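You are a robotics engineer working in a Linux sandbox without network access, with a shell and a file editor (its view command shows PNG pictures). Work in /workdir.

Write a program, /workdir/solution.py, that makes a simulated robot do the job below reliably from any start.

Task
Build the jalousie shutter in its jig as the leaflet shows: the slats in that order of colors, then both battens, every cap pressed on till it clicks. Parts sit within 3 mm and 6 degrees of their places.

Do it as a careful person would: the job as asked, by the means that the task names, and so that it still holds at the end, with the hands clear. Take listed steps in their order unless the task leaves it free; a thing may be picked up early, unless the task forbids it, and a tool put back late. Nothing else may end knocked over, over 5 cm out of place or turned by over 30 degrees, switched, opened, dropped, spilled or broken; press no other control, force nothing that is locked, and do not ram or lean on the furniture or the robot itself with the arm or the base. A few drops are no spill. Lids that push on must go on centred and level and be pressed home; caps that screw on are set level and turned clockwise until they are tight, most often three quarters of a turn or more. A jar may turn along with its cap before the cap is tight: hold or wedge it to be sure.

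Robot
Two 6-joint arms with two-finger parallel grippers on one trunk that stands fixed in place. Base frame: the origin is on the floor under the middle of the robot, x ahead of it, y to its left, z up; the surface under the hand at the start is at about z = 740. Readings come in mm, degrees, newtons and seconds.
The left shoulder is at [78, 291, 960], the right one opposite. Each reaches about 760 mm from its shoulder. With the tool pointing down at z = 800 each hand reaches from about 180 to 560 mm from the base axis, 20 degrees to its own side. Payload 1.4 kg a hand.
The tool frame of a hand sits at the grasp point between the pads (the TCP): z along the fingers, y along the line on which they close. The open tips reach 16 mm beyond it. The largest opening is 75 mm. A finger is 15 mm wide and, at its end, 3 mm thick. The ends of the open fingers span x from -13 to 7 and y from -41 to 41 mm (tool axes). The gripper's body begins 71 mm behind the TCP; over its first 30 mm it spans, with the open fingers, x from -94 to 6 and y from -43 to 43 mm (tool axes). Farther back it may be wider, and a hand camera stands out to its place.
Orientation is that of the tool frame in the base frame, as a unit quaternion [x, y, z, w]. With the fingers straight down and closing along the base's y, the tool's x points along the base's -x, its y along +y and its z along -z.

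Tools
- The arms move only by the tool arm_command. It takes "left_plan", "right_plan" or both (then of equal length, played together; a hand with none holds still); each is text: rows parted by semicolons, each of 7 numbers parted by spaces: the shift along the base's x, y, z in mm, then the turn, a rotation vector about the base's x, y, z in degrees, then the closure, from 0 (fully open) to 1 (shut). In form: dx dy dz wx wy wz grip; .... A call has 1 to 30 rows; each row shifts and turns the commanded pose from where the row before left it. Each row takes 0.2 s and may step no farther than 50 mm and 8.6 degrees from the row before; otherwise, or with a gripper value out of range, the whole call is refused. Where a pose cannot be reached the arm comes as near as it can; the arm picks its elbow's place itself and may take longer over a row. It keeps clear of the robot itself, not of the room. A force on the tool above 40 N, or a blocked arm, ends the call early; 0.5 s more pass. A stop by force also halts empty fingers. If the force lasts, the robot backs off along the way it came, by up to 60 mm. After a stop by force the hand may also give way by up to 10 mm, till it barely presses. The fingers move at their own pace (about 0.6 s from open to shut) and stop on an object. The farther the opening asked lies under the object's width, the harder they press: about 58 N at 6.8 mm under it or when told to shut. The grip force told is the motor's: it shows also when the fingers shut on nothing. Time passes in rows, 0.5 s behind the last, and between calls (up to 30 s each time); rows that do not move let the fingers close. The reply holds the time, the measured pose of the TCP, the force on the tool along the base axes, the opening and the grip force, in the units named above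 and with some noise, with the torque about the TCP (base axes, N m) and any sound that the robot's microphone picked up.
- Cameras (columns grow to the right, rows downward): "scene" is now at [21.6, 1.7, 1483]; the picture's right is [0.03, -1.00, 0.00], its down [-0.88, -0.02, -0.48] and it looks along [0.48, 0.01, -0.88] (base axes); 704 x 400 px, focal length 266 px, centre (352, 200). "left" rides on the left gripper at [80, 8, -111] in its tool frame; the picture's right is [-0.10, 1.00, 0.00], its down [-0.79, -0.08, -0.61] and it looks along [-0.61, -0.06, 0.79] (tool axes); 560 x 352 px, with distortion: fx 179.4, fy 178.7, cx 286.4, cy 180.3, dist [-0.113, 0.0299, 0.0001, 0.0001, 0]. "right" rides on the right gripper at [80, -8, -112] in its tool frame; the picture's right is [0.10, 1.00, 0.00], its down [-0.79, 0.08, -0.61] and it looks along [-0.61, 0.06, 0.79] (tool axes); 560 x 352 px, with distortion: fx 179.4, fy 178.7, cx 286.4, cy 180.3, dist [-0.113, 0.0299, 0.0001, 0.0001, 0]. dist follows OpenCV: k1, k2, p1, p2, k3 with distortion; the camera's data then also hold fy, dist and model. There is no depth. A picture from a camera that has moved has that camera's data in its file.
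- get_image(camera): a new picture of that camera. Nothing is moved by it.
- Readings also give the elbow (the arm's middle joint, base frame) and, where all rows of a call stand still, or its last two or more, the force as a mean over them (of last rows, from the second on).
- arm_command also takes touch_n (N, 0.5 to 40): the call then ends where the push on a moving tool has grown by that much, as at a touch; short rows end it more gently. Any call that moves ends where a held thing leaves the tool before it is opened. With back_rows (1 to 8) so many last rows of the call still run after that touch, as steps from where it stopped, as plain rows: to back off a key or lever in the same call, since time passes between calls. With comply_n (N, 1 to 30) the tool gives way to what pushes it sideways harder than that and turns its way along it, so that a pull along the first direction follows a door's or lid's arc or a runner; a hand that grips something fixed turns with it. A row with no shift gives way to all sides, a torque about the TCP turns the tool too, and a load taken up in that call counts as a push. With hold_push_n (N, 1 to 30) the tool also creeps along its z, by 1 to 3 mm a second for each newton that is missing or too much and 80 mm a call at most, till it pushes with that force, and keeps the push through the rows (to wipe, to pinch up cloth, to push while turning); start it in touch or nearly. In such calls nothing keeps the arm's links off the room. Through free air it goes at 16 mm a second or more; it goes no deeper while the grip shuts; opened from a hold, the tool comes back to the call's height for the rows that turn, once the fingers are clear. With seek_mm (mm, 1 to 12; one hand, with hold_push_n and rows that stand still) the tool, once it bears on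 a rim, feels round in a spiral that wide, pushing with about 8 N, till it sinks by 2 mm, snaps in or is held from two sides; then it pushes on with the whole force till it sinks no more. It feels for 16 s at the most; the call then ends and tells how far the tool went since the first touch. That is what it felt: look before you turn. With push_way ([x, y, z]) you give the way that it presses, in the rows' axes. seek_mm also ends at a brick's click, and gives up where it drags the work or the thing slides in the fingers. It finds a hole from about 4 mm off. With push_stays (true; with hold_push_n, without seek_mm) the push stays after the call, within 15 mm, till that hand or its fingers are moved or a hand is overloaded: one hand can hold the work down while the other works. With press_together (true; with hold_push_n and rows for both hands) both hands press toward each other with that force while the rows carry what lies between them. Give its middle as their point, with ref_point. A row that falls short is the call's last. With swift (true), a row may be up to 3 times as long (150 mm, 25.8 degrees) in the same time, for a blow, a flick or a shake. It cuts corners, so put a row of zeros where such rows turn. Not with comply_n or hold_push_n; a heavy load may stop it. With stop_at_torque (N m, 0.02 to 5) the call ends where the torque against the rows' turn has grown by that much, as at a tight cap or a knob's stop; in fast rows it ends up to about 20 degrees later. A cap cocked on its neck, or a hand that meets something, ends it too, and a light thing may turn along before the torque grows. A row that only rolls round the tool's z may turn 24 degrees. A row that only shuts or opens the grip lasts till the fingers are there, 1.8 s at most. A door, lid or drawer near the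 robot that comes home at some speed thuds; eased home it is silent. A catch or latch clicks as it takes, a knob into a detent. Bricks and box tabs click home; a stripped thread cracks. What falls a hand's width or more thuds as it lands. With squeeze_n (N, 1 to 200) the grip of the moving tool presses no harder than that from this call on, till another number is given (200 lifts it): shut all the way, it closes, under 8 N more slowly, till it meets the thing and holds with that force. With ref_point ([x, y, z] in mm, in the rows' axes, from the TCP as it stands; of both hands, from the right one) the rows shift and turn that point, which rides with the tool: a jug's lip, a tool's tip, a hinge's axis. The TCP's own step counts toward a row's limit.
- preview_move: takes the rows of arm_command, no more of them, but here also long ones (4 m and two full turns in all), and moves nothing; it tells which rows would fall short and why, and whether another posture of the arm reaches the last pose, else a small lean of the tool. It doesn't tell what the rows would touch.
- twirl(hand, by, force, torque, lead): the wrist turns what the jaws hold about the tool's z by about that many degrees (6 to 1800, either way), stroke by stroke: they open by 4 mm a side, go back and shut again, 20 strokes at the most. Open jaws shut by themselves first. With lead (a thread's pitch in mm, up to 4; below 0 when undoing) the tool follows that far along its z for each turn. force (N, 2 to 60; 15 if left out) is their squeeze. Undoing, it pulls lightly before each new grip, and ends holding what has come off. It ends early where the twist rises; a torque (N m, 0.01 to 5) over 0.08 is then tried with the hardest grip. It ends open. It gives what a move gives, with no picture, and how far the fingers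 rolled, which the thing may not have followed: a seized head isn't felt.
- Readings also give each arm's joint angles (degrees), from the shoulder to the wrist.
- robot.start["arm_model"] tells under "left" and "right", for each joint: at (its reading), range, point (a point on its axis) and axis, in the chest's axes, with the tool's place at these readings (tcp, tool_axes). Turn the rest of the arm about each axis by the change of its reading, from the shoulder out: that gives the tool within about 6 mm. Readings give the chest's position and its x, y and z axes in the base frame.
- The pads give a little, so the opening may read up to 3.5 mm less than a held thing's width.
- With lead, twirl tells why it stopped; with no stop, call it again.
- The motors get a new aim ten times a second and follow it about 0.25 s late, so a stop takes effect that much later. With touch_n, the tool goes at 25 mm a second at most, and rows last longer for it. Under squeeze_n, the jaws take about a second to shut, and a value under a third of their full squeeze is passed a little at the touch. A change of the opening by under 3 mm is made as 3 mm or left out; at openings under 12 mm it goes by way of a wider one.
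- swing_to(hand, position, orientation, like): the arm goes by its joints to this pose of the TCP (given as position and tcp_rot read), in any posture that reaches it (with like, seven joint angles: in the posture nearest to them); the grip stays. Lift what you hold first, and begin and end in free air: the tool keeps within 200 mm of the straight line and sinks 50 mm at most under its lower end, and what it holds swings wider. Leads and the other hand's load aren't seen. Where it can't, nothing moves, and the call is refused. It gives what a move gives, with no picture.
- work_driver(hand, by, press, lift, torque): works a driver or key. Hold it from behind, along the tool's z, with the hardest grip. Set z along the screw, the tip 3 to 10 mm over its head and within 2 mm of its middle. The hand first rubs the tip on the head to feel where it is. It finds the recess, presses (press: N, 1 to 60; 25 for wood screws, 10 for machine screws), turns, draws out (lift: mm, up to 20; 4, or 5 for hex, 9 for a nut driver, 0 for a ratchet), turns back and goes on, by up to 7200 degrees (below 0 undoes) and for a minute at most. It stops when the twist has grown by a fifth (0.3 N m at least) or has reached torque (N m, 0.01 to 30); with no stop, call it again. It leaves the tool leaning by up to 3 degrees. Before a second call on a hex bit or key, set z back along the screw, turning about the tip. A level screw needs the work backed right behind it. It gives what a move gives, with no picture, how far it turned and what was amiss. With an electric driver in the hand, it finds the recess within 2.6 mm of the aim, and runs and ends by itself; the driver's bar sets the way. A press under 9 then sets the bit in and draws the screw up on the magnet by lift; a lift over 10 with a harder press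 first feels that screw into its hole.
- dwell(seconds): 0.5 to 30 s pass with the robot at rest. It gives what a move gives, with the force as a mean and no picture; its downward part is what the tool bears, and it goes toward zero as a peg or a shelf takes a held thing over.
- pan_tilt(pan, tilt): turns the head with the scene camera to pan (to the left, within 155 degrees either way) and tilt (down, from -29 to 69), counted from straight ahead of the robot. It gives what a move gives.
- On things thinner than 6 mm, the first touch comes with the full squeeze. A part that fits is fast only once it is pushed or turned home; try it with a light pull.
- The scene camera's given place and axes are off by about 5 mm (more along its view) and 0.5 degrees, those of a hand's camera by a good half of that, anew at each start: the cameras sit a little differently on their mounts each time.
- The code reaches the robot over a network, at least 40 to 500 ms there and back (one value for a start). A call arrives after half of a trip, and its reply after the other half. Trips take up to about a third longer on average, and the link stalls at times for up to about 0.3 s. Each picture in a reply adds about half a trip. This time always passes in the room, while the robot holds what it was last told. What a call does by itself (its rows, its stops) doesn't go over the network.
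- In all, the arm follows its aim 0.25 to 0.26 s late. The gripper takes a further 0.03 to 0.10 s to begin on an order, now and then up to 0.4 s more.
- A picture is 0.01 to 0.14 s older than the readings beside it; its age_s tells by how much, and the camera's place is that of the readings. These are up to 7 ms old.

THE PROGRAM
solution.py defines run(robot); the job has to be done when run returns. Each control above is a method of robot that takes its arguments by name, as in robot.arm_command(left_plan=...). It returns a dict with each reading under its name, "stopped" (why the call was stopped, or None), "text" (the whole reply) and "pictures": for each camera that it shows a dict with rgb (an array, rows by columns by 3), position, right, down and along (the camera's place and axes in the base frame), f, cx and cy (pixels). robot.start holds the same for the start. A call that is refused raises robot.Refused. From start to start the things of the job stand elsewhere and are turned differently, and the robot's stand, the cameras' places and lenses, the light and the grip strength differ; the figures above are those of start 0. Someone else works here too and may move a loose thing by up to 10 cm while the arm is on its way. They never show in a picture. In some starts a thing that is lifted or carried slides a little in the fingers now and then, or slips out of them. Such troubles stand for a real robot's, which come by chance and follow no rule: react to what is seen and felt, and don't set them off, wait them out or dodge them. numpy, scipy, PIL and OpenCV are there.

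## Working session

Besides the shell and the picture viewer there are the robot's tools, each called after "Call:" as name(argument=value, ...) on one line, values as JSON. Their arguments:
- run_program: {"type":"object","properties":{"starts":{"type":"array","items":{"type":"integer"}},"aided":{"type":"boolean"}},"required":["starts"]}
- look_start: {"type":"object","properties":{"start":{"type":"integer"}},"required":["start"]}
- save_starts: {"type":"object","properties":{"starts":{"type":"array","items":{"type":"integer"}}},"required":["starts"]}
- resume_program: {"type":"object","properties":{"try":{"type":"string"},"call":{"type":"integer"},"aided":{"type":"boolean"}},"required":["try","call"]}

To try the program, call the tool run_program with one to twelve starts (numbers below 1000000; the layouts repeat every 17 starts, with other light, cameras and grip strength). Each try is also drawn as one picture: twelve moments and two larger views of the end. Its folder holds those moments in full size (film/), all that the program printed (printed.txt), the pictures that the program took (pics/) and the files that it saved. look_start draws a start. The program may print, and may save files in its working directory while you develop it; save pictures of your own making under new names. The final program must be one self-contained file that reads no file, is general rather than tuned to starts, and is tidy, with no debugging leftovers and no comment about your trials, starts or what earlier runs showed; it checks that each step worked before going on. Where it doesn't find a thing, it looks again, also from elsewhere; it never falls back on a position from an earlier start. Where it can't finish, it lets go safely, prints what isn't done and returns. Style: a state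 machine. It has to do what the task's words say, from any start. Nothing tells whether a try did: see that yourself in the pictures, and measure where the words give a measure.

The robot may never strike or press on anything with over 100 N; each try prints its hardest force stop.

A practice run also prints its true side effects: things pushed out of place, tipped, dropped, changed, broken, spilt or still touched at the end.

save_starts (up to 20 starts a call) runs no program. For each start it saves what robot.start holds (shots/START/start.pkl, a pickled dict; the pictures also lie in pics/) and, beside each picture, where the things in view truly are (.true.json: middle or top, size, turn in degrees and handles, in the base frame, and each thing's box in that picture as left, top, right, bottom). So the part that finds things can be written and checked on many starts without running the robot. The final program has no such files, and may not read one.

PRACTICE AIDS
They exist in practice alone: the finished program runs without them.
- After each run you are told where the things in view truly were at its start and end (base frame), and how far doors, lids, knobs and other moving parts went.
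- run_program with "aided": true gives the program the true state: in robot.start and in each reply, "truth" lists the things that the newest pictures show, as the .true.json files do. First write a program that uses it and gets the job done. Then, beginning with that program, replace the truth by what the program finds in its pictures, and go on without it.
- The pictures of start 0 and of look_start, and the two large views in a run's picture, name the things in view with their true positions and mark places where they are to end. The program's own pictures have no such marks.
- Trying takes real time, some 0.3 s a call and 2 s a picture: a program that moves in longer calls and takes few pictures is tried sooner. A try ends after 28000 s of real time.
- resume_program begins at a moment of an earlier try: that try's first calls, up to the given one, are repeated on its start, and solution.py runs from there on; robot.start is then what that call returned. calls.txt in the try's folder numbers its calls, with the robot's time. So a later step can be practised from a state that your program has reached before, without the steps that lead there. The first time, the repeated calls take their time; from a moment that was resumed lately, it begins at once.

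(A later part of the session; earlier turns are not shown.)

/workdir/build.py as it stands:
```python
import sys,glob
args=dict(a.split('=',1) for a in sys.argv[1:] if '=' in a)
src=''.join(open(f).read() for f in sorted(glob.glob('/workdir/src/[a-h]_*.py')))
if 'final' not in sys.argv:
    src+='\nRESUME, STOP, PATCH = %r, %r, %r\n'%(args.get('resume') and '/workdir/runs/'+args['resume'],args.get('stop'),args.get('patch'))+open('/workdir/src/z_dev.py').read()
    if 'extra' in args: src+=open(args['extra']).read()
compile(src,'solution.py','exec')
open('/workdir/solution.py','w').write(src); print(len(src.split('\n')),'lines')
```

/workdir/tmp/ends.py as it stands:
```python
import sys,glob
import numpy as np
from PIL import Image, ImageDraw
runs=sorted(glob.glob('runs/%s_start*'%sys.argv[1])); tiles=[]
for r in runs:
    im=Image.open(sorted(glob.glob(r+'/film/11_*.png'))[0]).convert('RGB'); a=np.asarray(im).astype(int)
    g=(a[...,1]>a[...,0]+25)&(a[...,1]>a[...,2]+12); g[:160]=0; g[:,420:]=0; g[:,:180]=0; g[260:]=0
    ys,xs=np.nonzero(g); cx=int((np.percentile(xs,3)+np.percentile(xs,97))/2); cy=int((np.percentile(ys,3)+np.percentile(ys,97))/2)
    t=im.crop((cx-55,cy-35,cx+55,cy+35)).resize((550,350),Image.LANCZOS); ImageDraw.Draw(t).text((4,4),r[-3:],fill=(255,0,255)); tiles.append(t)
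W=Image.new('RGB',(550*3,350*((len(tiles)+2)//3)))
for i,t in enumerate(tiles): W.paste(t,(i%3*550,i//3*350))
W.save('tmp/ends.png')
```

```bash
cd /workdir && cmp solution.py tmp/final_v3.py && echo same_as_v3; python3 build.py final && cp solution.py tmp/final_v4.py; awk 'length>120' solution.py | wc -l; wc solution.py; diff tmp/final_v3.py tmp/final_v4.py; python3 -c "import ast;ast.parse(open('solution.py').read())"
```

```text
same_as_v3
2446 lines
0
  2445  14485 125027 solution.py
687a688
> SHANK_SKIN = FINGERS[1][1].skin(6)
1381c1382,1392
<         return self.rate(arm, tools, grips.widths[:, None] + GAPE, UPRIGHT, STAND_OFF, things)
---
>         costs = self.rate(arm, tools, grips.widths[:, None] + GAPE, UPRIGHT, STAND_OFF, things)
>         for row, poses, width in zip(costs, tools, grips.widths):
>             free = np.isfinite(row)
>             row[free] += strain(self.shank_room(poses[free], width + GAPE, things), 2.0, 0.0)
>         return costs
> 
>     @staticmethod
>     def shank_room(tools, opening, things):
>         """How far the fingers' shanks keep from things, checked finely enough to catch a batten's corner."""
>         shank = SHANK_SKIN + (0, opening / 2, 0)
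>         return distance(carry(tools, np.vstack([shank, shank * (1, -1, 1)])), things, 5.0).min(-1)
1817a1829
>             arm.bias = np.zeros(6)
```

Call:
run_program(starts=[286,303,274,275,276,277,278,279,281,289])

```text
start 286: the program ran to its end; ended at 1465 s after 554 calls; force stops 0; side effects: none; picture: runs/043_start286/film.png
truly, at the start (base frame, mm): blue slat middle [516.0, 359.0, 771.0], turned -85.0 degrees; yellow slat middle [502.0, 519.0, 771.0], turned -85.0 degrees; red slat middle [513.0, 399.0, 771.0], turned -85.0 degrees; yellow slat middle [519.0, 319.0, 771.0], turned -85.0 degrees; blue slat middle [506.0, 479.0, 771.0], turned -85.0 degrees; red slat middle [509.0, 439.0, 771.0], turned -85.0 degrees; green batten middle [585.0, -145.0, 744.0], turned 0.0 degrees; green batten middle [485.0, -230.0, 744.0], turned -2.0 degrees; brass dome cap middle [504.0, -104.0, 747.0], turned 72.0 degrees; brass dome cap middle [398.0, -286.0, 747.0], turned 11.0 degrees; brass dome cap middle [591.0, -104.0, 747.0], turned 162.0 degrees; brass dome cap middle [535.0, -314.0, 747.0], turned -148.0 degrees; slat holder middle [511.0, 419.0, 751.0], turned -85.0 degrees
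truly, at the end (base frame, mm): blue slat middle [545.0, 171.0, 765.0], turned -90.0 degrees; yellow slat middle [544.0, 63.0, 765.0], turned -90.0 degrees; red slat middle [545.0, 99.0, 765.0], turned -90.0 degrees; yellow slat middle [545.0, 135.0, 765.0], turned -90.0 degrees; blue slat middle [545.0, 27.0, 765.0], turned -90.0 degrees; red slat middle [545.0, -9.0, 765.0], turned -90.0 degrees; green batten middle [462.0, 79.0, 792.0], turned 90.0 degrees; green batten middle [628.0, 79.0, 792.0], turned 90.0 degrees; brass dome cap middle [463.0, -30.0, 803.0], turned 68.0 degrees; brass dome cap middle [628.0, 190.0, 803.0], turned 49.0 degrees; brass dome cap middle [463.0, 190.0, 803.0], turned 171.0 degrees; brass dome cap middle [628.0, -30.0, 803.0], turned -81.0 degrees; slat holder middle [511.0, 419.0, 751.0], turned -85.0 degrees; yellow fork post middle [600.0, -725.0, 835.0], turned -90.0 degrees
the leaflet shows, from the right: red, blue, yellow, red, yellow, blue
pick: the ends of the part are not seen where they should be
pick: the ends of the part are not seen where they should be
pick: the ends of the part are not seen where they should be
pick: the part is not where it was seen
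tug: cap 1 has not gone onto its pin
the shutter is built

start 303: the program ran to its end; ended at 1380 s after 527 calls; force stops 0; side effects: none; picture: runs/043_start303/film.png
truly, at the start (base frame, mm): blue slat middle [516.0, 359.0, 771.0], turned -85.0 degrees; yellow slat middle [502.0, 519.0, 771.0], turned -85.0 degrees; red slat middle [513.0, 399.0, 771.0], turned -85.0 degrees; yellow slat middle [519.0, 319.0, 771.0], turned -85.0 degrees; blue slat middle [506.0, 479.0, 771.0], turned -85.0 degrees; red slat middle [509.0, 439.0, 771.0], turned -85.0 degrees; green batten middle [585.0, -145.0, 744.0], turned 0.0 degrees; green batten middle [485.0, -230.0, 744.0], turned -2.0 degrees; brass dome cap middle [504.0, -104.0, 747.0], turned 72.0 degrees; brass dome cap middle [398.0, -286.0, 747.0], turned 11.0 degrees; brass dome cap middle [591.0, -104.0, 747.0], turned 162.0 degrees; brass dome cap middle [535.0, -314.0, 747.0], turned -148.0 degrees; slat holder middle [511.0, 419.0, 751.0], turned -85.0 degrees
truly, at the end (base frame, mm): blue slat middle [545.0, 171.0, 765.0], turned -90.0 degrees; yellow slat middle [545.0, 135.0, 765.0], turned -90.0 degrees; red slat middle [545.0, 99.0, 765.0], turned -90.0 degrees; yellow slat middle [545.0, 63.0, 765.0], turned -90.0 degrees; blue slat middle [545.0, 27.0, 765.0], turned -90.0 degrees; red slat middle [545.0, -9.0, 765.0], turned -90.0 degrees; green batten middle [628.0, 79.0, 792.0], turned 90.0 degrees; green batten middle [463.0, 80.0, 792.0], turned 90.0 degrees; brass dome cap middle [628.0, 190.0, 803.0], turned 50.0 degrees; brass dome cap middle [463.0, 190.0, 803.0], turned 170.0 degrees; brass dome cap middle [627.0, -30.0, 803.0], turned -85.0 degrees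; slat holder middle [511.0, 419.0, 751.0], turned -85.0 degrees; yellow fork post middle [600.0, -725.0, 835.0], turned -90.0 degrees
the leaflet shows, from the right: red, blue, yellow, red, yellow, blue
pick: the ends of the part are not seen where they should be
pick: the ends of the part are not seen where they should be
pick: the ends of the part are not seen where they should be
pick: the ends of the part are not seen where they should be
pick: the ends of the part are not seen where they should be
hand_over: stopped in row 4 (right hand): the held thing left the tool; the commanded pose is now the measured one
the shutter is built

start 274: the program ran to its end; ended at 1268 s after 487 calls; force stops 0; side effects: none; picture: runs/043_start274/film.png
truly, at the start (base frame, mm): blue slat middle [484.0, 327.0, 771.0], turned -101.0 degrees; yellow slat middle [513.0, 484.0, 771.0], turned -101.0 degrees; red slat middle [491.0, 366.0, 771.0], turned -101.0 degrees; yellow slat middle [477.0, 288.0, 771.0], turned -101.0 degrees; blue slat middle [506.0, 445.0, 771.0], turned -101.0 degrees; red slat middle [499.0, 405.0, 771.0], turned -101.0 degrees; green batten middle [540.0, -298.0, 744.0], turned 171.0 degrees; green batten middle [673.0, -221.0, 744.0], turned -180.0 degrees; brass dome cap middle [412.0, -204.0, 747.0], turned 105.0 degrees; brass dome cap middle [616.0, -389.0, 747.0], turned -56.0 degrees; brass dome cap middle [353.0, -80.0, 747.0], turned -165.0 degrees; brass dome cap middle [433.0, -139.0, 747.0], turned -177.0 degrees; slat holder middle [495.0, 386.0, 751.0], turned -101.0 degrees
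truly, at the end (base frame, mm): blue slat middle [546.0, 171.0, 765.0], turned -90.0 degrees; yellow slat middle [546.0, 63.0, 765.0], turned -90.0 degrees; red slat middle [546.0, 99.0, 765.0], turned -90.0 degrees; yellow slat middle [546.0, 135.0, 765.0], turned -90.0 degrees; blue slat middle [545.0, 27.0, 765.0], turned -90.0 degrees; red slat middle [546.0, -9.0, 765.0], turned -90.0 degrees; green batten middle [463.0, 80.0, 792.0], turned -90.0 degrees; green batten middle [629.0, 81.0, 792.0], turned -90.0 degrees; brass dome cap middle [463.0, 190.0, 803.0], turned 102.0 degrees; brass dome cap middle [628.0, 190.0, 803.0], turned -69.0 degrees; brass dome cap middle [463.0, -30.0, 803.0], turned 163.0 degrees; slat holder middle [495.0, 386.0, 751.0], turned -101.0 degrees; yellow fork post middle [600.0, -725.0, 835.0], turned -90.0 degrees
the leaflet shows, from the right: red, blue, yellow, red, yellow, blue
pick: the ends of the part are not seen where they should be
pick: the ends of the part are not seen where they should be
insert: the near batten does not go in
pick: the part is not where it was seen
the shutter is built

start 275: the program ran to its end; ended at 1448 s after 510 calls; force stops 0; side effects: none; picture: runs/043_start275/film.png
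truly, at the start (base frame, mm): blue slat middle [446.0, 404.0, 771.0], turned -101.0 degrees; yellow slat middle [475.0, 561.0, 771.0], turned -101.0 degrees; red slat middle [453.0, 443.0, 771.0], turned -101.0 degrees; yellow slat middle [439.0, 364.0, 771.0], turned -101.0 degrees; blue slat middle [468.0, 522.0, 771.0], turned -101.0 degrees; red slat middle [461.0, 482.0, 771.0], turned -101.0 degrees; green batten middle [628.0, -76.0, 744.0], turned 3.0 degrees; green batten middle [535.0, -160.0, 744.0], turned -2.0 degrees; brass dome cap middle [547.0, -259.0, 747.0], turned 142.0 degrees; brass dome cap middle [329.0, -125.0, 747.0], turned -122.0 degrees; brass dome cap middle [767.0, -178.0, 747.0], turned 177.0 degrees; shutter frame middle [595.0, 130.0, 773.0], turned -90.0 degrees; slat holder middle [457.0, 463.0, 751.0], turned -101.0 degrees
truly, at the end (base frame, mm): blue slat middle [593.0, 221.0, 765.0], turned -90.0 degrees; yellow slat middle [593.0, 113.0, 765.0], turned -90.0 degrees; red slat middle [593.0, 149.0, 765.0], turned -90.0 degrees; yellow slat middle [594.0, 185.0, 765.0], turned -90.0 degrees; blue slat middle [594.0, 77.0, 765.0], turned -90.0 degrees; red slat middle [594.0, 41.0, 765.0], turned -90.0 degrees; green batten middle [677.0, 131.0, 792.0], turned 90.0 degrees; green batten middle [512.0, 131.0, 792.0], turned 90.0 degrees; brass dome cap middle [677.0, 240.0, 803.0], turned -29.0 degrees; brass dome cap middle [512.0, 20.0, 803.0], turned 86.0 degrees; brass dome cap middle [677.0, 20.0, 803.0], turned -34.0 degrees; brass dome cap middle [512.0, 240.0, 803.0], turned -155.0 degrees; slat holder middle [457.0, 463.0, 751.0], turned -101.0 degrees
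the leaflet shows, from the right: red, blue, yellow, red, yellow, blue
align: the hand has no room with the part as it sits
the shutter is built

start 276: the program ran to its end; ended at 1527 s after 581 calls; force stops 0; side effects: none; picture: runs/043_start276/film.png
truly, at the start (base frame, mm): blue slat middle [423.0, 426.0, 771.0], turned -127.0 degrees; yellow slat middle [520.0, 553.0, 771.0], turned -127.0 degrees; red slat middle [447.0, 458.0, 771.0], turned -127.0 degrees; yellow slat middle [399.0, 395.0, 771.0], turned -127.0 degrees; blue slat middle [496.0, 522.0, 771.0], turned -127.0 degrees; red slat middle [472.0, 490.0, 771.0], turned -127.0 degrees; green batten middle [381.0, -308.0, 744.0], turned -178.0 degrees; green batten middle [429.0, -130.0, 744.0], turned 179.0 degrees; brass dome cap middle [628.0, -338.0, 747.0], turned -180.0 degrees; brass dome cap middle [574.0, -198.0, 747.0], turned -137.0 degrees; brass dome cap middle [375.0, -9.0, 747.0], turned 62.0 degrees; slat holder middle [459.0, 474.0, 751.0], turned -127.0 degrees
truly, at the end (base frame, mm): blue slat middle [594.0, 76.0, 765.0], turned -90.0 degrees; yellow slat middle [594.0, 112.0, 765.0], turned -90.0 degrees; red slat middle [594.0, 40.0, 765.0], turned -90.0 degrees; yellow slat middle [594.0, 184.0, 765.0], turned -90.0 degrees; blue slat middle [595.0, 220.0, 765.0], turned -90.0 degrees; red slat middle [594.0, 148.0, 765.0], turned -90.0 degrees; green batten middle [512.0, 128.0, 792.0], turned -90.0 degrees; green batten middle [677.0, 128.0, 792.0], turned 90.0 degrees; brass dome cap middle [512.0, 239.0, 803.0], turned -109.0 degrees; brass dome cap middle [512.0, 19.0, 803.0], turned -94.0 degrees; brass dome cap middle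 [677.0, 19.0, 803.0], turned 124.0 degrees; slat holder middle [459.0, 474.0, 751.0], turned -128.0 degrees; yellow fork post middle [650.0, -675.0, 835.0], turned -90.0 degrees
the leaflet shows, from the right: red, blue, yellow, red, yellow, blue
pick: the ends of the part are not seen where they should be
insert: the far batten does not go in
align: the part is not seen in the hand
regrip: cap 4 has not clicked
the shutter is built

start 277: the program ran to its end; ended at 1461 s after 564 calls; force stops 0; side effects: none; picture: runs/043_start277/film.png
truly, at the start (base frame, mm): blue slat middle [508.0, 323.0, 771.0], turned -77.0 degrees; yellow slat middle [471.0, 479.0, 771.0], turned -77.0 degrees; red slat middle [499.0, 362.0, 771.0], turned -77.0 degrees; yellow slat middle [517.0, 284.0, 771.0], turned -77.0 degrees; blue slat middle [481.0, 440.0, 771.0], turned -77.0 degrees; red slat middle [490.0, 401.0, 771.0], turned -77.0 degrees; green batten middle [548.0, -175.0, 744.0], turned 171.0 degrees; green batten middle [697.0, -286.0, 744.0], turned -175.0 degrees; brass dome cap middle [591.0, -397.0, 747.0], turned -122.0 degrees; brass dome cap middle [627.0, -456.0, 747.0], turned 86.0 degrees; brass dome cap middle [544.0, -408.0, 747.0], turned 21.0 degrees; brass dome cap middle [669.0, -384.0, 747.0], turned 29.0 degrees; slat holder middle [494.0, 381.0, 751.0], turned -77.0 degrees
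truly, at the end (base frame, mm): blue slat middle [594.0, -23.0, 765.0], turned -90.0 degrees; yellow slat middle [595.0, 85.0, 765.0], turned -90.0 degrees; red slat middle [596.0, -59.0, 765.0], turned -90.0 degrees; yellow slat middle [595.0, 13.0, 765.0], turned -90.0 degrees; blue slat middle [595.0, 121.0, 765.0], turned -90.0 degrees; red slat middle [595.0, 49.0, 765.0], turned -90.0 degrees; green batten middle [677.0, 29.0, 792.0], turned 90.0 degrees; green batten middle [513.0, 30.0, 792.0], turned -90.0 degrees; brass dome cap middle [512.0, -79.0, 803.0], turned -74.0 degrees; brass dome cap middle [677.0, -80.0, 803.0], turned 120.0 degrees; brass dome cap middle [678.0, 140.0, 803.0], turned -150.0 degrees; brass dome cap middle [513.0, 141.0, 803.0], turned 98.0 degrees; slat holder middle [494.0, 381.0, 751.0], turned -77.0 degrees
the leaflet shows, from the right: red, blue, yellow, red, yellow, blue
pick: the part is not where it was seen
pick: the ends of the part are not seen where they should be
the shutter is built

start 278: the program ran to its end; ended at 2001 s after 691 calls; force stops 1, the hardest at 40 N; side effects: none; picture: runs/043_start278/film.png
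truly, at the start (base frame, mm): blue slat middle [503.0, 232.0, 771.0], turned -79.0 degrees; yellow slat middle [473.0, 389.0, 771.0], turned -79.0 degrees; red slat middle [495.0, 271.0, 771.0], turned -79.0 degrees; yellow slat middle [510.0, 192.0, 771.0], turned -79.0 degrees; blue slat middle [480.0, 349.0, 771.0], turned -79.0 degrees; red slat middle [488.0, 310.0, 771.0], turned -79.0 degrees; green batten middle [609.0, -253.0, 744.0], turned 0.0 degrees; green batten middle [536.0, -314.0, 744.0], turned -1.0 degrees; brass dome cap middle [418.0, -388.0, 747.0], turned 72.0 degrees; brass dome cap middle [401.0, -100.0, 747.0], turned 85.0 degrees; brass dome cap middle [720.0, -121.0, 747.0], turned -16.0 degrees; brass dome cap middle [522.0, -388.0, 747.0], turned 58.0 degrees; shutter frame middle [545.0, -20.0, 773.0], turned -90.0 degrees; slat holder middle [492.0, 290.0, 751.0], turned -79.0 degrees
truly, at the end (base frame, mm): blue slat middle [547.0, -72.0, 765.0], turned 90.0 degrees; yellow slat middle [546.0, 36.0, 765.0], turned -90.0 degrees; red slat middle [546.0, 0.0, 765.0], turned -90.0 degrees; yellow slat middle [546.0, -36.0, 765.0], turned -90.0 degrees; blue slat middle [546.0, 72.0, 765.0], turned -90.0 degrees; red slat middle [547.0, -108.0, 765.0], turned -90.0 degrees; green batten middle [629.0, -19.0, 792.0], turned 90.0 degrees; green batten middle [463.0, -19.0, 792.0], turned 90.0 degrees; brass dome cap middle [463.0, 91.0, 803.0], turned -171.0 degrees; brass dome cap middle [463.0, -129.0, 803.0], turned -177.0 degrees; brass dome cap middle [628.0, 91.0, 803.0], turned 133.0 degrees; brass dome cap middle [628.0, -129.0, 803.0], turned 126.0 degrees; slat holder middle [492.0, 290.0, 751.0], turned -79.0 degrees
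the leaflet shows, from the right: red, blue, yellow, red, yellow, blue
pick: the ends of the part are not seen where they should be
pick: the part is not where it was seen
align: the part is not seen in the hand
align: the part is not seen in the hand
align: the part is not seen in the hand
present: the part is not seen in the hand
align: the part is not seen in the hand
align: the part is not seen in the hand
align: the part is not seen in the hand
align: the part is not seen in the hand
align: the part is not seen in the hand
set_down: stopped in row 8 (right hand): the force on the tool passed its limit at 40 N (the readings are from after the stop); the commanded pose is now the measured one
align: the part is not seen in the hand
present: the part is not seen in the hand
the shutter is built

start 279: the program ran to its end; ended at 1752 s after 579 calls; force stops 0; side effects: none; picture: runs/043_start279/film.png
truly, at the start (base frame, mm): blue slat middle [391.0, 206.0, 771.0], turned -127.0 degrees; yellow slat middle [488.0, 333.0, 771.0], turned -127.0 degrees; red slat middle [416.0, 237.0, 771.0], turned -127.0 degrees; yellow slat middle [367.0, 174.0, 771.0], turned -127.0 degrees; blue slat middle [464.0, 301.0, 771.0], turned -127.0 degrees; red slat middle [440.0, 269.0, 771.0], turned -127.0 degrees; green batten middle [587.0, -317.0, 744.0], turned -5.0 degrees; green batten middle [441.0, -448.0, 744.0], turned -9.0 degrees; brass dome cap middle [460.0, -564.0, 747.0], turned 65.0 degrees; brass dome cap middle [671.0, -414.0, 747.0], turned -39.0 degrees; brass dome cap middle [558.0, -252.0, 747.0], turned -174.0 degrees; slat holder middle [428.0, 253.0, 751.0], turned -127.0 degrees; shutter frame middle [595.0, -70.0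, 773.0], turned -90.0 degrees
truly, at the end (base frame, mm): blue slat middle [596.0, 21.0, 765.0], turned -90.0 degrees; yellow slat middle [595.0, -15.0, 765.0], turned 90.0 degrees; red slat middle [595.0, -51.0, 765.0], turned -90.0 degrees; yellow slat middle [595.0, -87.0, 765.0], turned -90.0 degrees; blue slat middle [595.0, -123.0, 765.0], turned -90.0 degrees; red slat middle [595.0, -159.0, 765.0], turned -90.0 degrees; green batten middle [677.0, -69.0, 792.0], turned 90.0 degrees; green batten middle [512.0, -69.0, 792.0], turned 90.0 degrees; brass dome cap middle [677.0, -179.0, 803.0], turned 150.0 degrees; brass dome cap middle [513.0, 41.0, 803.0], turned 58.0 degrees; brass dome cap middle [678.0, 41.0, 803.0], turned 9.0 degrees; brass dome cap middle [512.0, -179.0, 803.0], turned 133.0 degrees; slat holder middle [428.0, 253.0, 751.0], turned -127.0 degrees
the leaflet shows, from the right: red, blue, yellow, red, yellow, blue
hand_over: the part is not seen in the hand
the shutter is built

start 281: the program ran to its end; ended at 2317 s after 857 calls; force stops 0; side effects: none; picture: runs/043_start281/film.png
truly, at the start (base frame, mm): blue slat middle [461.0, 226.0, 771.0], turned -109.0 degrees; yellow slat middle [513.0, 377.0, 771.0], turned -109.0 degrees; red slat middle [474.0, 264.0, 771.0], turned -109.0 degrees; yellow slat middle [448.0, 188.0, 771.0], turned -109.0 degrees; blue slat middle [500.0, 339.0, 771.0], turned -109.0 degrees; red slat middle [487.0, 301.0, 771.0], turned -109.0 degrees; green batten middle [454.0, -53.0, 744.0], turned -92.0 degrees; green batten middle [697.0, -294.0, 744.0], turned 6.0 degrees; brass dome cap middle [573.0, -478.0, 747.0], turned -127.0 degrees; brass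 dome cap middle [492.0, -270.0, 747.0], turned -147.0 degrees; brass dome cap middle [626.0, -210.0, 747.0], turned -63.0 degrees; brass dome cap middle [756.0, -379.0, 747.0], turned 20.0 degrees; slat holder middle [481.0, 283.0, 751.0], turned -109.0 degrees
truly, at the end (base frame, mm): blue slat middle [646.0, -73.0, 765.0], turned -90.0 degrees; yellow slat middle [645.0, 35.0, 765.0], turned -90.0 degrees; red slat middle [645.0, -1.0, 765.0], turned 90.0 degrees; yellow slat middle [646.0, -37.0, 765.0], turned 90.0 degrees; blue slat middle [646.0, 71.0, 765.0], turned -90.0 degrees; red slat middle [646.0, -109.0, 765.0], turned 90.0 degrees; green batten middle [728.0, -21.0, 792.0], turned -90.0 degrees; green batten middle [563.0, -20.0, 792.0], turned 90.0 degrees; brass dome cap middle [728.0, -130.0, 803.0], turned -120.0 degrees; brass dome cap middle [728.0, 90.0, 803.0], turned 36.0 degrees; brass dome cap middle [563.0, -130.0, 803.0], turned -103.0 degrees; brass dome cap middle [796.0, -382.0, 747.0], turned -32.0 degrees; slat holder middle [480.0, 282.0, 751.0], turned -109.0 degrees
the leaflet shows, from the right: red, blue, yellow, red, yellow, blue
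hand_over: the taking hand does not see the part where it should be
pick: the ends of the part are not seen where they should be
pick: the grip missed the part and shut to 0 mm
align: the hand has no room with the part as it sits
pick: the grip missed the part and shut to 0 mm
pick: the grip missed the part and shut to 0 mm
choose: no grip brings a part to cap 4
search: a brass part is not in sight
choose: no grip brings a part to cap 4
search: a brass part is not in sight
choose: no grip brings a part to cap 4
search: a brass part is not in sight
choose: no grip brings a part to cap 4
search: a brass part is not in sight
choose: no grip brings a part to cap 4
search: a brass part is not in sight
choose: no grip brings a part to cap 4
search: a brass part is not in sight
choose: no grip brings a part to cap 4
search: a brass part is not in sight
not done: cap 4

start 289: the program ran to its end; ended at 1521 s after 490 calls; force stops 0; side effects: none; picture: runs/043_start289/film.png
truly, at the start (base frame, mm): blue slat middle [510.0, 336.0, 771.0], turned -79.0 degrees; yellow slat middle [481.0, 493.0, 771.0], turned -79.0 degrees; red slat middle [503.0, 375.0, 771.0], turned -79.0 degrees; yellow slat middle [518.0, 296.0, 771.0], turned -79.0 degrees; blue slat middle [488.0, 454.0, 771.0], turned -79.0 degrees; red slat middle [496.0, 414.0, 771.0], turned -79.0 degrees; green batten middle [579.0, -150.0, 744.0], turned -6.0 degrees; green batten middle [600.0, -235.0, 744.0], turned 0.0 degrees; brass dome cap middle [488.0, -429.0, 747.0], turned -158.0 degrees; brass dome cap middle [440.0, -284.0, 747.0], turned 88.0 degrees; brass dome cap middle [265.0, -111.0, 747.0], turned -110.0 degrees; brass dome cap middle [533.0, -291.0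, 747.0], turned -156.0 degrees; slat holder middle [499.0, 395.0, 751.0], turned -79.0 degrees
truly, at the end (base frame, mm): blue slat middle [545.0, 170.0, 765.0], turned -90.0 degrees; yellow slat middle [545.0, 62.0, 765.0], turned -90.0 degrees; red slat middle [546.0, 98.0, 765.0], turned -90.0 degrees; yellow slat middle [546.0, 134.0, 765.0], turned -90.0 degrees; blue slat middle [545.0, 26.0, 765.0], turned -90.0 degrees; red slat middle [546.0, -10.0, 765.0], turned -90.0 degrees; green batten middle [463.0, 80.0, 792.0], turned 90.0 degrees; green batten middle [628.0, 79.0, 792.0], turned 90.0 degrees; brass dome cap middle [463.0, -31.0, 803.0], turned -109.0 degrees; brass dome cap middle [462.0, 189.0, 803.0], turned 77.0 degrees; brass dome cap middle [627.0, 190.0, 803.0], turned 21.0 degrees; brass dome cap middle [628.0, -30.0, 803.0], turned -173.0 degrees; slat holder middle [499.0, 394.0, 751.0], turned -79.0 degrees; yellow fork post middle [600.0, -725.0, 835.0], turned -90.0 degrees
the leaflet shows, from the right: red, blue, yellow, red, yellow, blue
tug: cap 4 has not gone onto its pin
align: the part is not seen in the hand
the shutter is built
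```

```bash
cd /workdir && cmp solution.py tmp/final_v4.py && echo v4; python3 tmp/ends.py 043; ls runs/043_start281 | head -20; cat runs/043_start281/printed.txt; wc -l runs/043_start281/calls.txt; ls runs/043_start281/pics | wc -l
```

```text
v4
calls.txt
film
film.png
pics
printed.txt
solution.py
the leaflet shows, from the right: red, blue, yellow, red, yellow, blue
hand_over: the taking hand does not see the part where it should be
pick: the ends of the part are not seen where they should be
pick: the grip missed the part and shut to 0 mm
align: the hand has no room with the part as it sits
pick: the grip missed the part and shut to 0 mm
pick: the grip missed the part and shut to 0 mm
choose: no grip brings a part to cap 4
search: a brass part is not in sight
choose: no grip brings a part to cap 4
search: a brass part is not in sight
choose: no grip brings a part to cap 4
search: a brass part is not in sight
choose: no grip brings a part to cap 4
search: a brass part is not in sight
choose: no grip brings a part to cap 4
search: a brass part is not in sight
choose: no grip brings a part to cap 4
search: a brass part is not in sight
choose: no grip brings a part to cap 4
search: a brass part is not in sight
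not done: cap 4
857 runs/043_start281/calls.txt
598
```

View /workdir/tmp/ends.png

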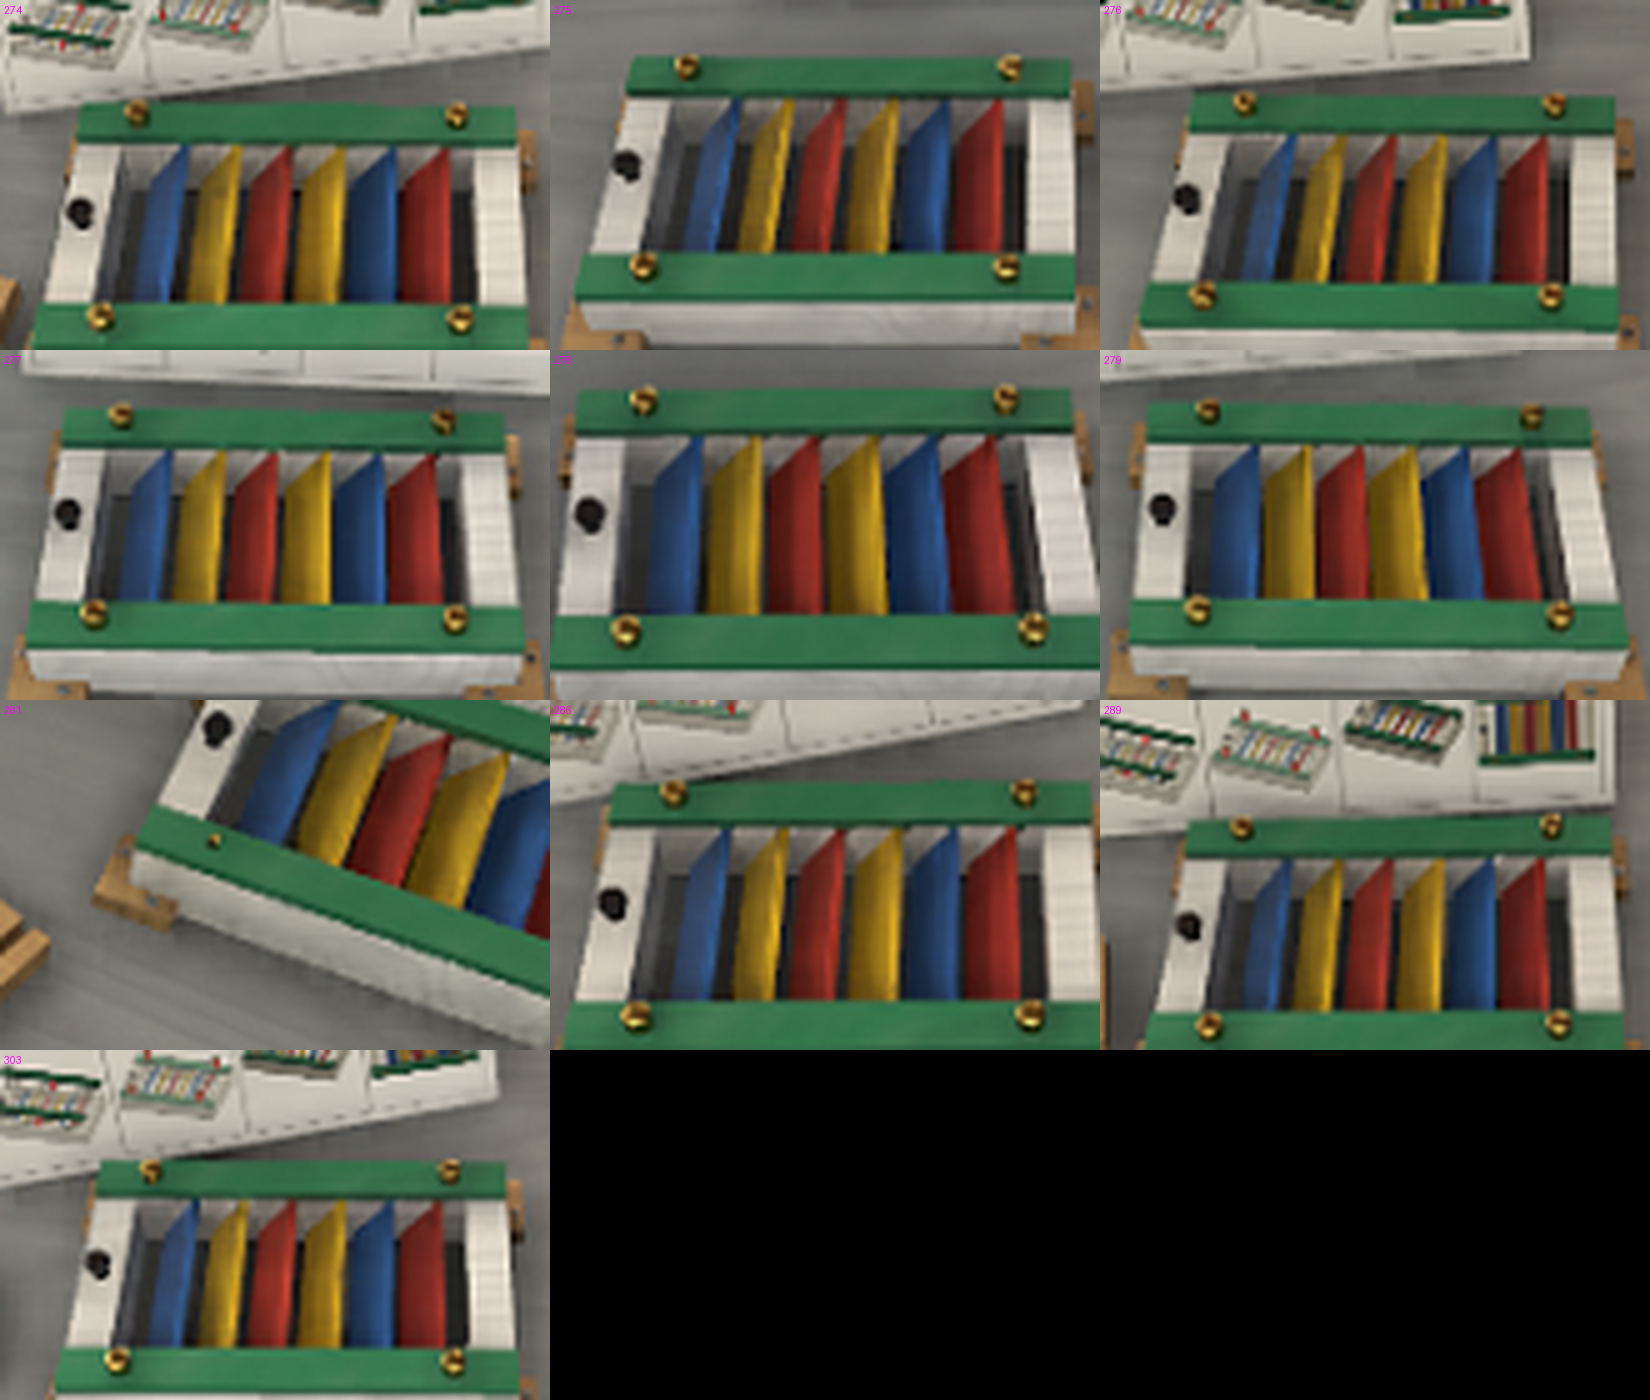

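View /workdir/runs/043_start281/film.png

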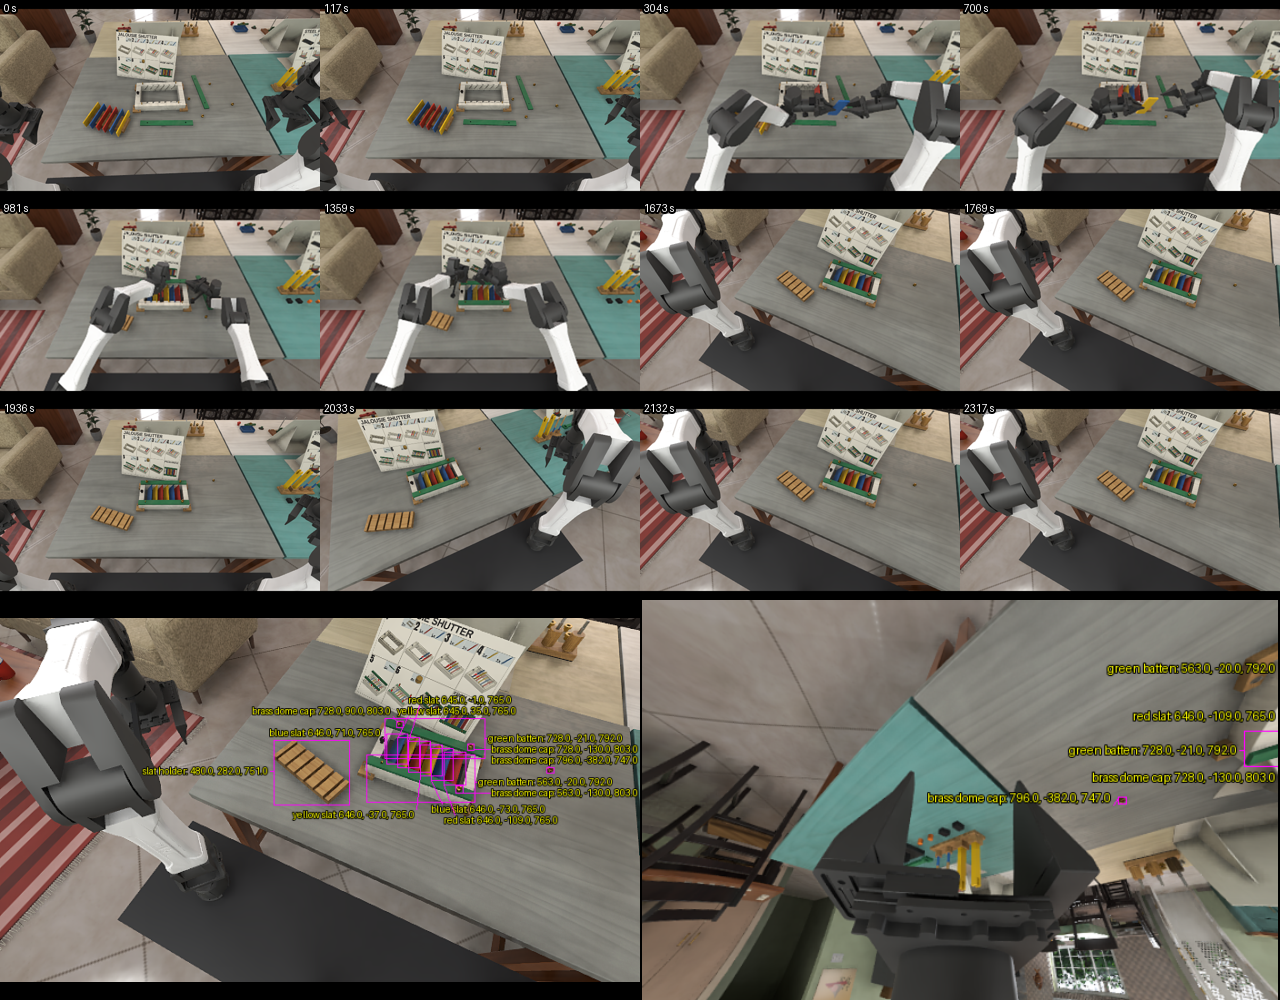

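```bash
cd /workdir && cut -c1-190 runs/043_start281/calls.txt | awk 'NR>=470 && NR<=680' | cut -c1-150 | head -220
```

```text
470 1259.4 s get_image
471 1262.3 s arm_command
472 1264.3 s arm_command
473 1265.9 s arm_command
474 1268.3 s arm_command
475 1272.8 s arm_command
476 1275.0 s arm_command
477 1277.2 s arm_command
478 1278.6 s arm_command
479 1280.6 s arm_command
480 1286.5 s arm_command
481 1286.6 s get_image
482 1298.1 s arm_command
483 1300.1 s arm_command
484 1300.2 s get_image
485 1307.3 s arm_command
486 1307.4 s get_image
487 1312.3 s arm_command
488 1312.4 s get_image
489 1315.6 s arm_command
490 1317.6 s arm_command
491 1317.7 s get_image
492 1320.8 s arm_command
493 1322.4 s arm_command
494 1324.8 s arm_command
495 1329.7 s arm_command
496 1341.3 s arm_command
497 1341.4 s get_image
498 1342.6 s get_image
499 1346.3 s arm_command
500 1348.5 s arm_command
501 1350.7 s arm_command
502 1352.9 s arm_command
503 1353.0 s get_image
504 1353.2 s get_image
505 1358.8 s arm_command
506 1365.9 s arm_command
507 1370.2 s arm_command
508 1372.4 s arm_command
509 1374.6 s arm_command
510 1376.2 s arm_command
511 1378.2 s arm_command
512 1384.3 s arm_command
513 1384.4 s get_image
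514 1397.3 s arm_command
515 1397.4 s get_image
516 1404.8 s arm_command
517 1404.9 s get_image
518 1411.7 s arm_command
519 1411.8 s get_image
520 1414.8 s arm_command
521 1416.8 s arm_command
522 1416.9 s get_image
523 1420.0 s arm_command
524 1421.7 s arm_command
525 1424.1 s arm_command
526 1428.3 s arm_command
527 1439.4 s arm_command
528 1439.5 s get_image
529 1440.7 s get_image
530 1444.5 s arm_command
531 1446.8 s arm_command
532 1449.0 s arm_command
533 1451.2 s arm_command
534 1453.4 s arm_command
535 1453.5 s get_image
536 1453.7 s get_image
537 1457.6 s arm_command
538 1460.1 s arm_command
539 1462.3 s arm_command
540 1464.5 s arm_command
541 1466.7 s arm_command
542 1469.3 s arm_command
543 1471.0 s arm_command
544 1472.2 s arm_command
545 1473.4 s arm_command
546 1474.8 s arm_command
547 1476.4 s arm_command
548 1478.4 s arm_command
549 1484.7 s arm_command
550 1491.3 s arm_command
551 1492.2 s arm_command
552 1492.3 s get_image
553 1502.0 s arm_command
554 1502.1 s get_image
555 1512.6 s arm_command
556 1512.7 s get_image
557 1518.4 s arm_command
558 1518.5 s get_image
559 1521.5 s arm_command
560 1523.5 s arm_command
561 1523.6 s get_image
562 1526.5 s arm_command
563 1528.1 s arm_command
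564 1530.5 s arm_command
565 1533.4 s arm_command
566 1542.5 s arm_command
567 1542.6 s get_image
568 1543.4 s get_image
569 1546.9 s arm_command
570 1548.9 s arm_command
571 1549.0 s get_image
572 1549.1 s get_image
573 1552.3 s arm_command
574 1554.3 s arm_command
575 1556.3 s arm_command
576 1558.4 s arm_command
577 1560.4 s arm_command
578 1563.2 s arm_command
579 1564.8 s arm_command
580 1566.0 s arm_command
581 1567.2 s arm_command
582 1568.5 s arm_command
583 1569.9 s arm_command
584 1571.3 s arm_command
585 1573.3 s arm_command
586 1579.2 s arm_command
587 1584.2 s arm_command
588 1584.3 s get_image
589 1592.9 s arm_command
590 1593.0 s get_image
591 1600.2 s arm_command
592 1600.4 s get_image
593 1606.2 s arm_command
594 1606.3 s get_image
595 1608.5 s arm_command
596 1610.7 s arm_command
597 1610.8 s get_image
598 1613.2 s arm_command
599 1614.8 s arm_command
600 1616.4 s arm_command
601 1618.8 s arm_command
602 1624.0 s arm_command
603 1624.1 s get_image
604 1633.2 s arm_command
605 1633.3 s get_image
606 1639.9 s arm_command
607 1640.0 s get_image
608 1645.8 s arm_command
609 1645.8 s get_image
610 1648.0 s arm_command
611 1650.2 s arm_command
612 1650.3 s get_image
613 1652.7 s arm_command
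614 1654.7 s arm_command
615 1656.8 s arm_command
616 1658.4 s arm_command
617 1660.0 s arm_command
618 1662.2 s arm_command
619 1667.4 s arm_command
620 1667.5 s get_image
621 1670.2 s pan_tilt
622 1670.3 s get_image
623 1672.9 s pan_tilt
624 1673.0 s get_image
625 1679.9 s arm_command
626 1680.0 s get_image
627 1686.2 s arm_command
628 1686.3 s get_image
629 1693.0 s arm_command
630 1693.1 s get_image
631 1700.8 s arm_command
632 1702.0 s arm_command
633 1702.1 s get_image
634 1709.9 s arm_command
635 1711.5 s arm_command
636 1711.6 s get_image
637 1719.2 s arm_command
638 1719.3 s get_image
639 1723.8 s arm_command
640 1730.3 s arm_command
641 1730.4 s get_image
642 1735.2 s arm_command
643 1735.2 s get_image
644 1740.5 s arm_command
645 1740.6 s get_image
646 1746.0 s arm_command
647 1746.1 s get_image
648 1752.1 s arm_command
649 1752.2 s get_image
650 1756.4 s arm_command
651 1756.5 s get_image
652 1762.1 s arm_command
653 1763.5 s pan_tilt
654 1763.6 s get_image
655 1766.4 s pan_tilt
656 1766.5 s get_image
657 1769.1 s pan_tilt
658 1769.2 s get_image
659 1776.4 s arm_command
660 1776.5 s get_image
661 1782.4 s arm_command
662 1782.5 s get_image
663 1787.2 s arm_command
664 1787.2 s get_image
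665 1792.8 s arm_command
666 1792.9 s get_image
667 1800.4 s arm_command
668 1801.4 s arm_command
669 1801.5 s get_image
670 1806.3 s arm_command
671 1806.4 s get_image
672 1812.1 s arm_command
673 1818.5 s arm_command
674 1818.7 s get_image
675 1824.3 s arm_command
676 1824.5 s get_image
677 1830.7 s arm_command
678 1830.8 s get_image
679 1838.4 s arm_command
680 1838.5 s get_image
```

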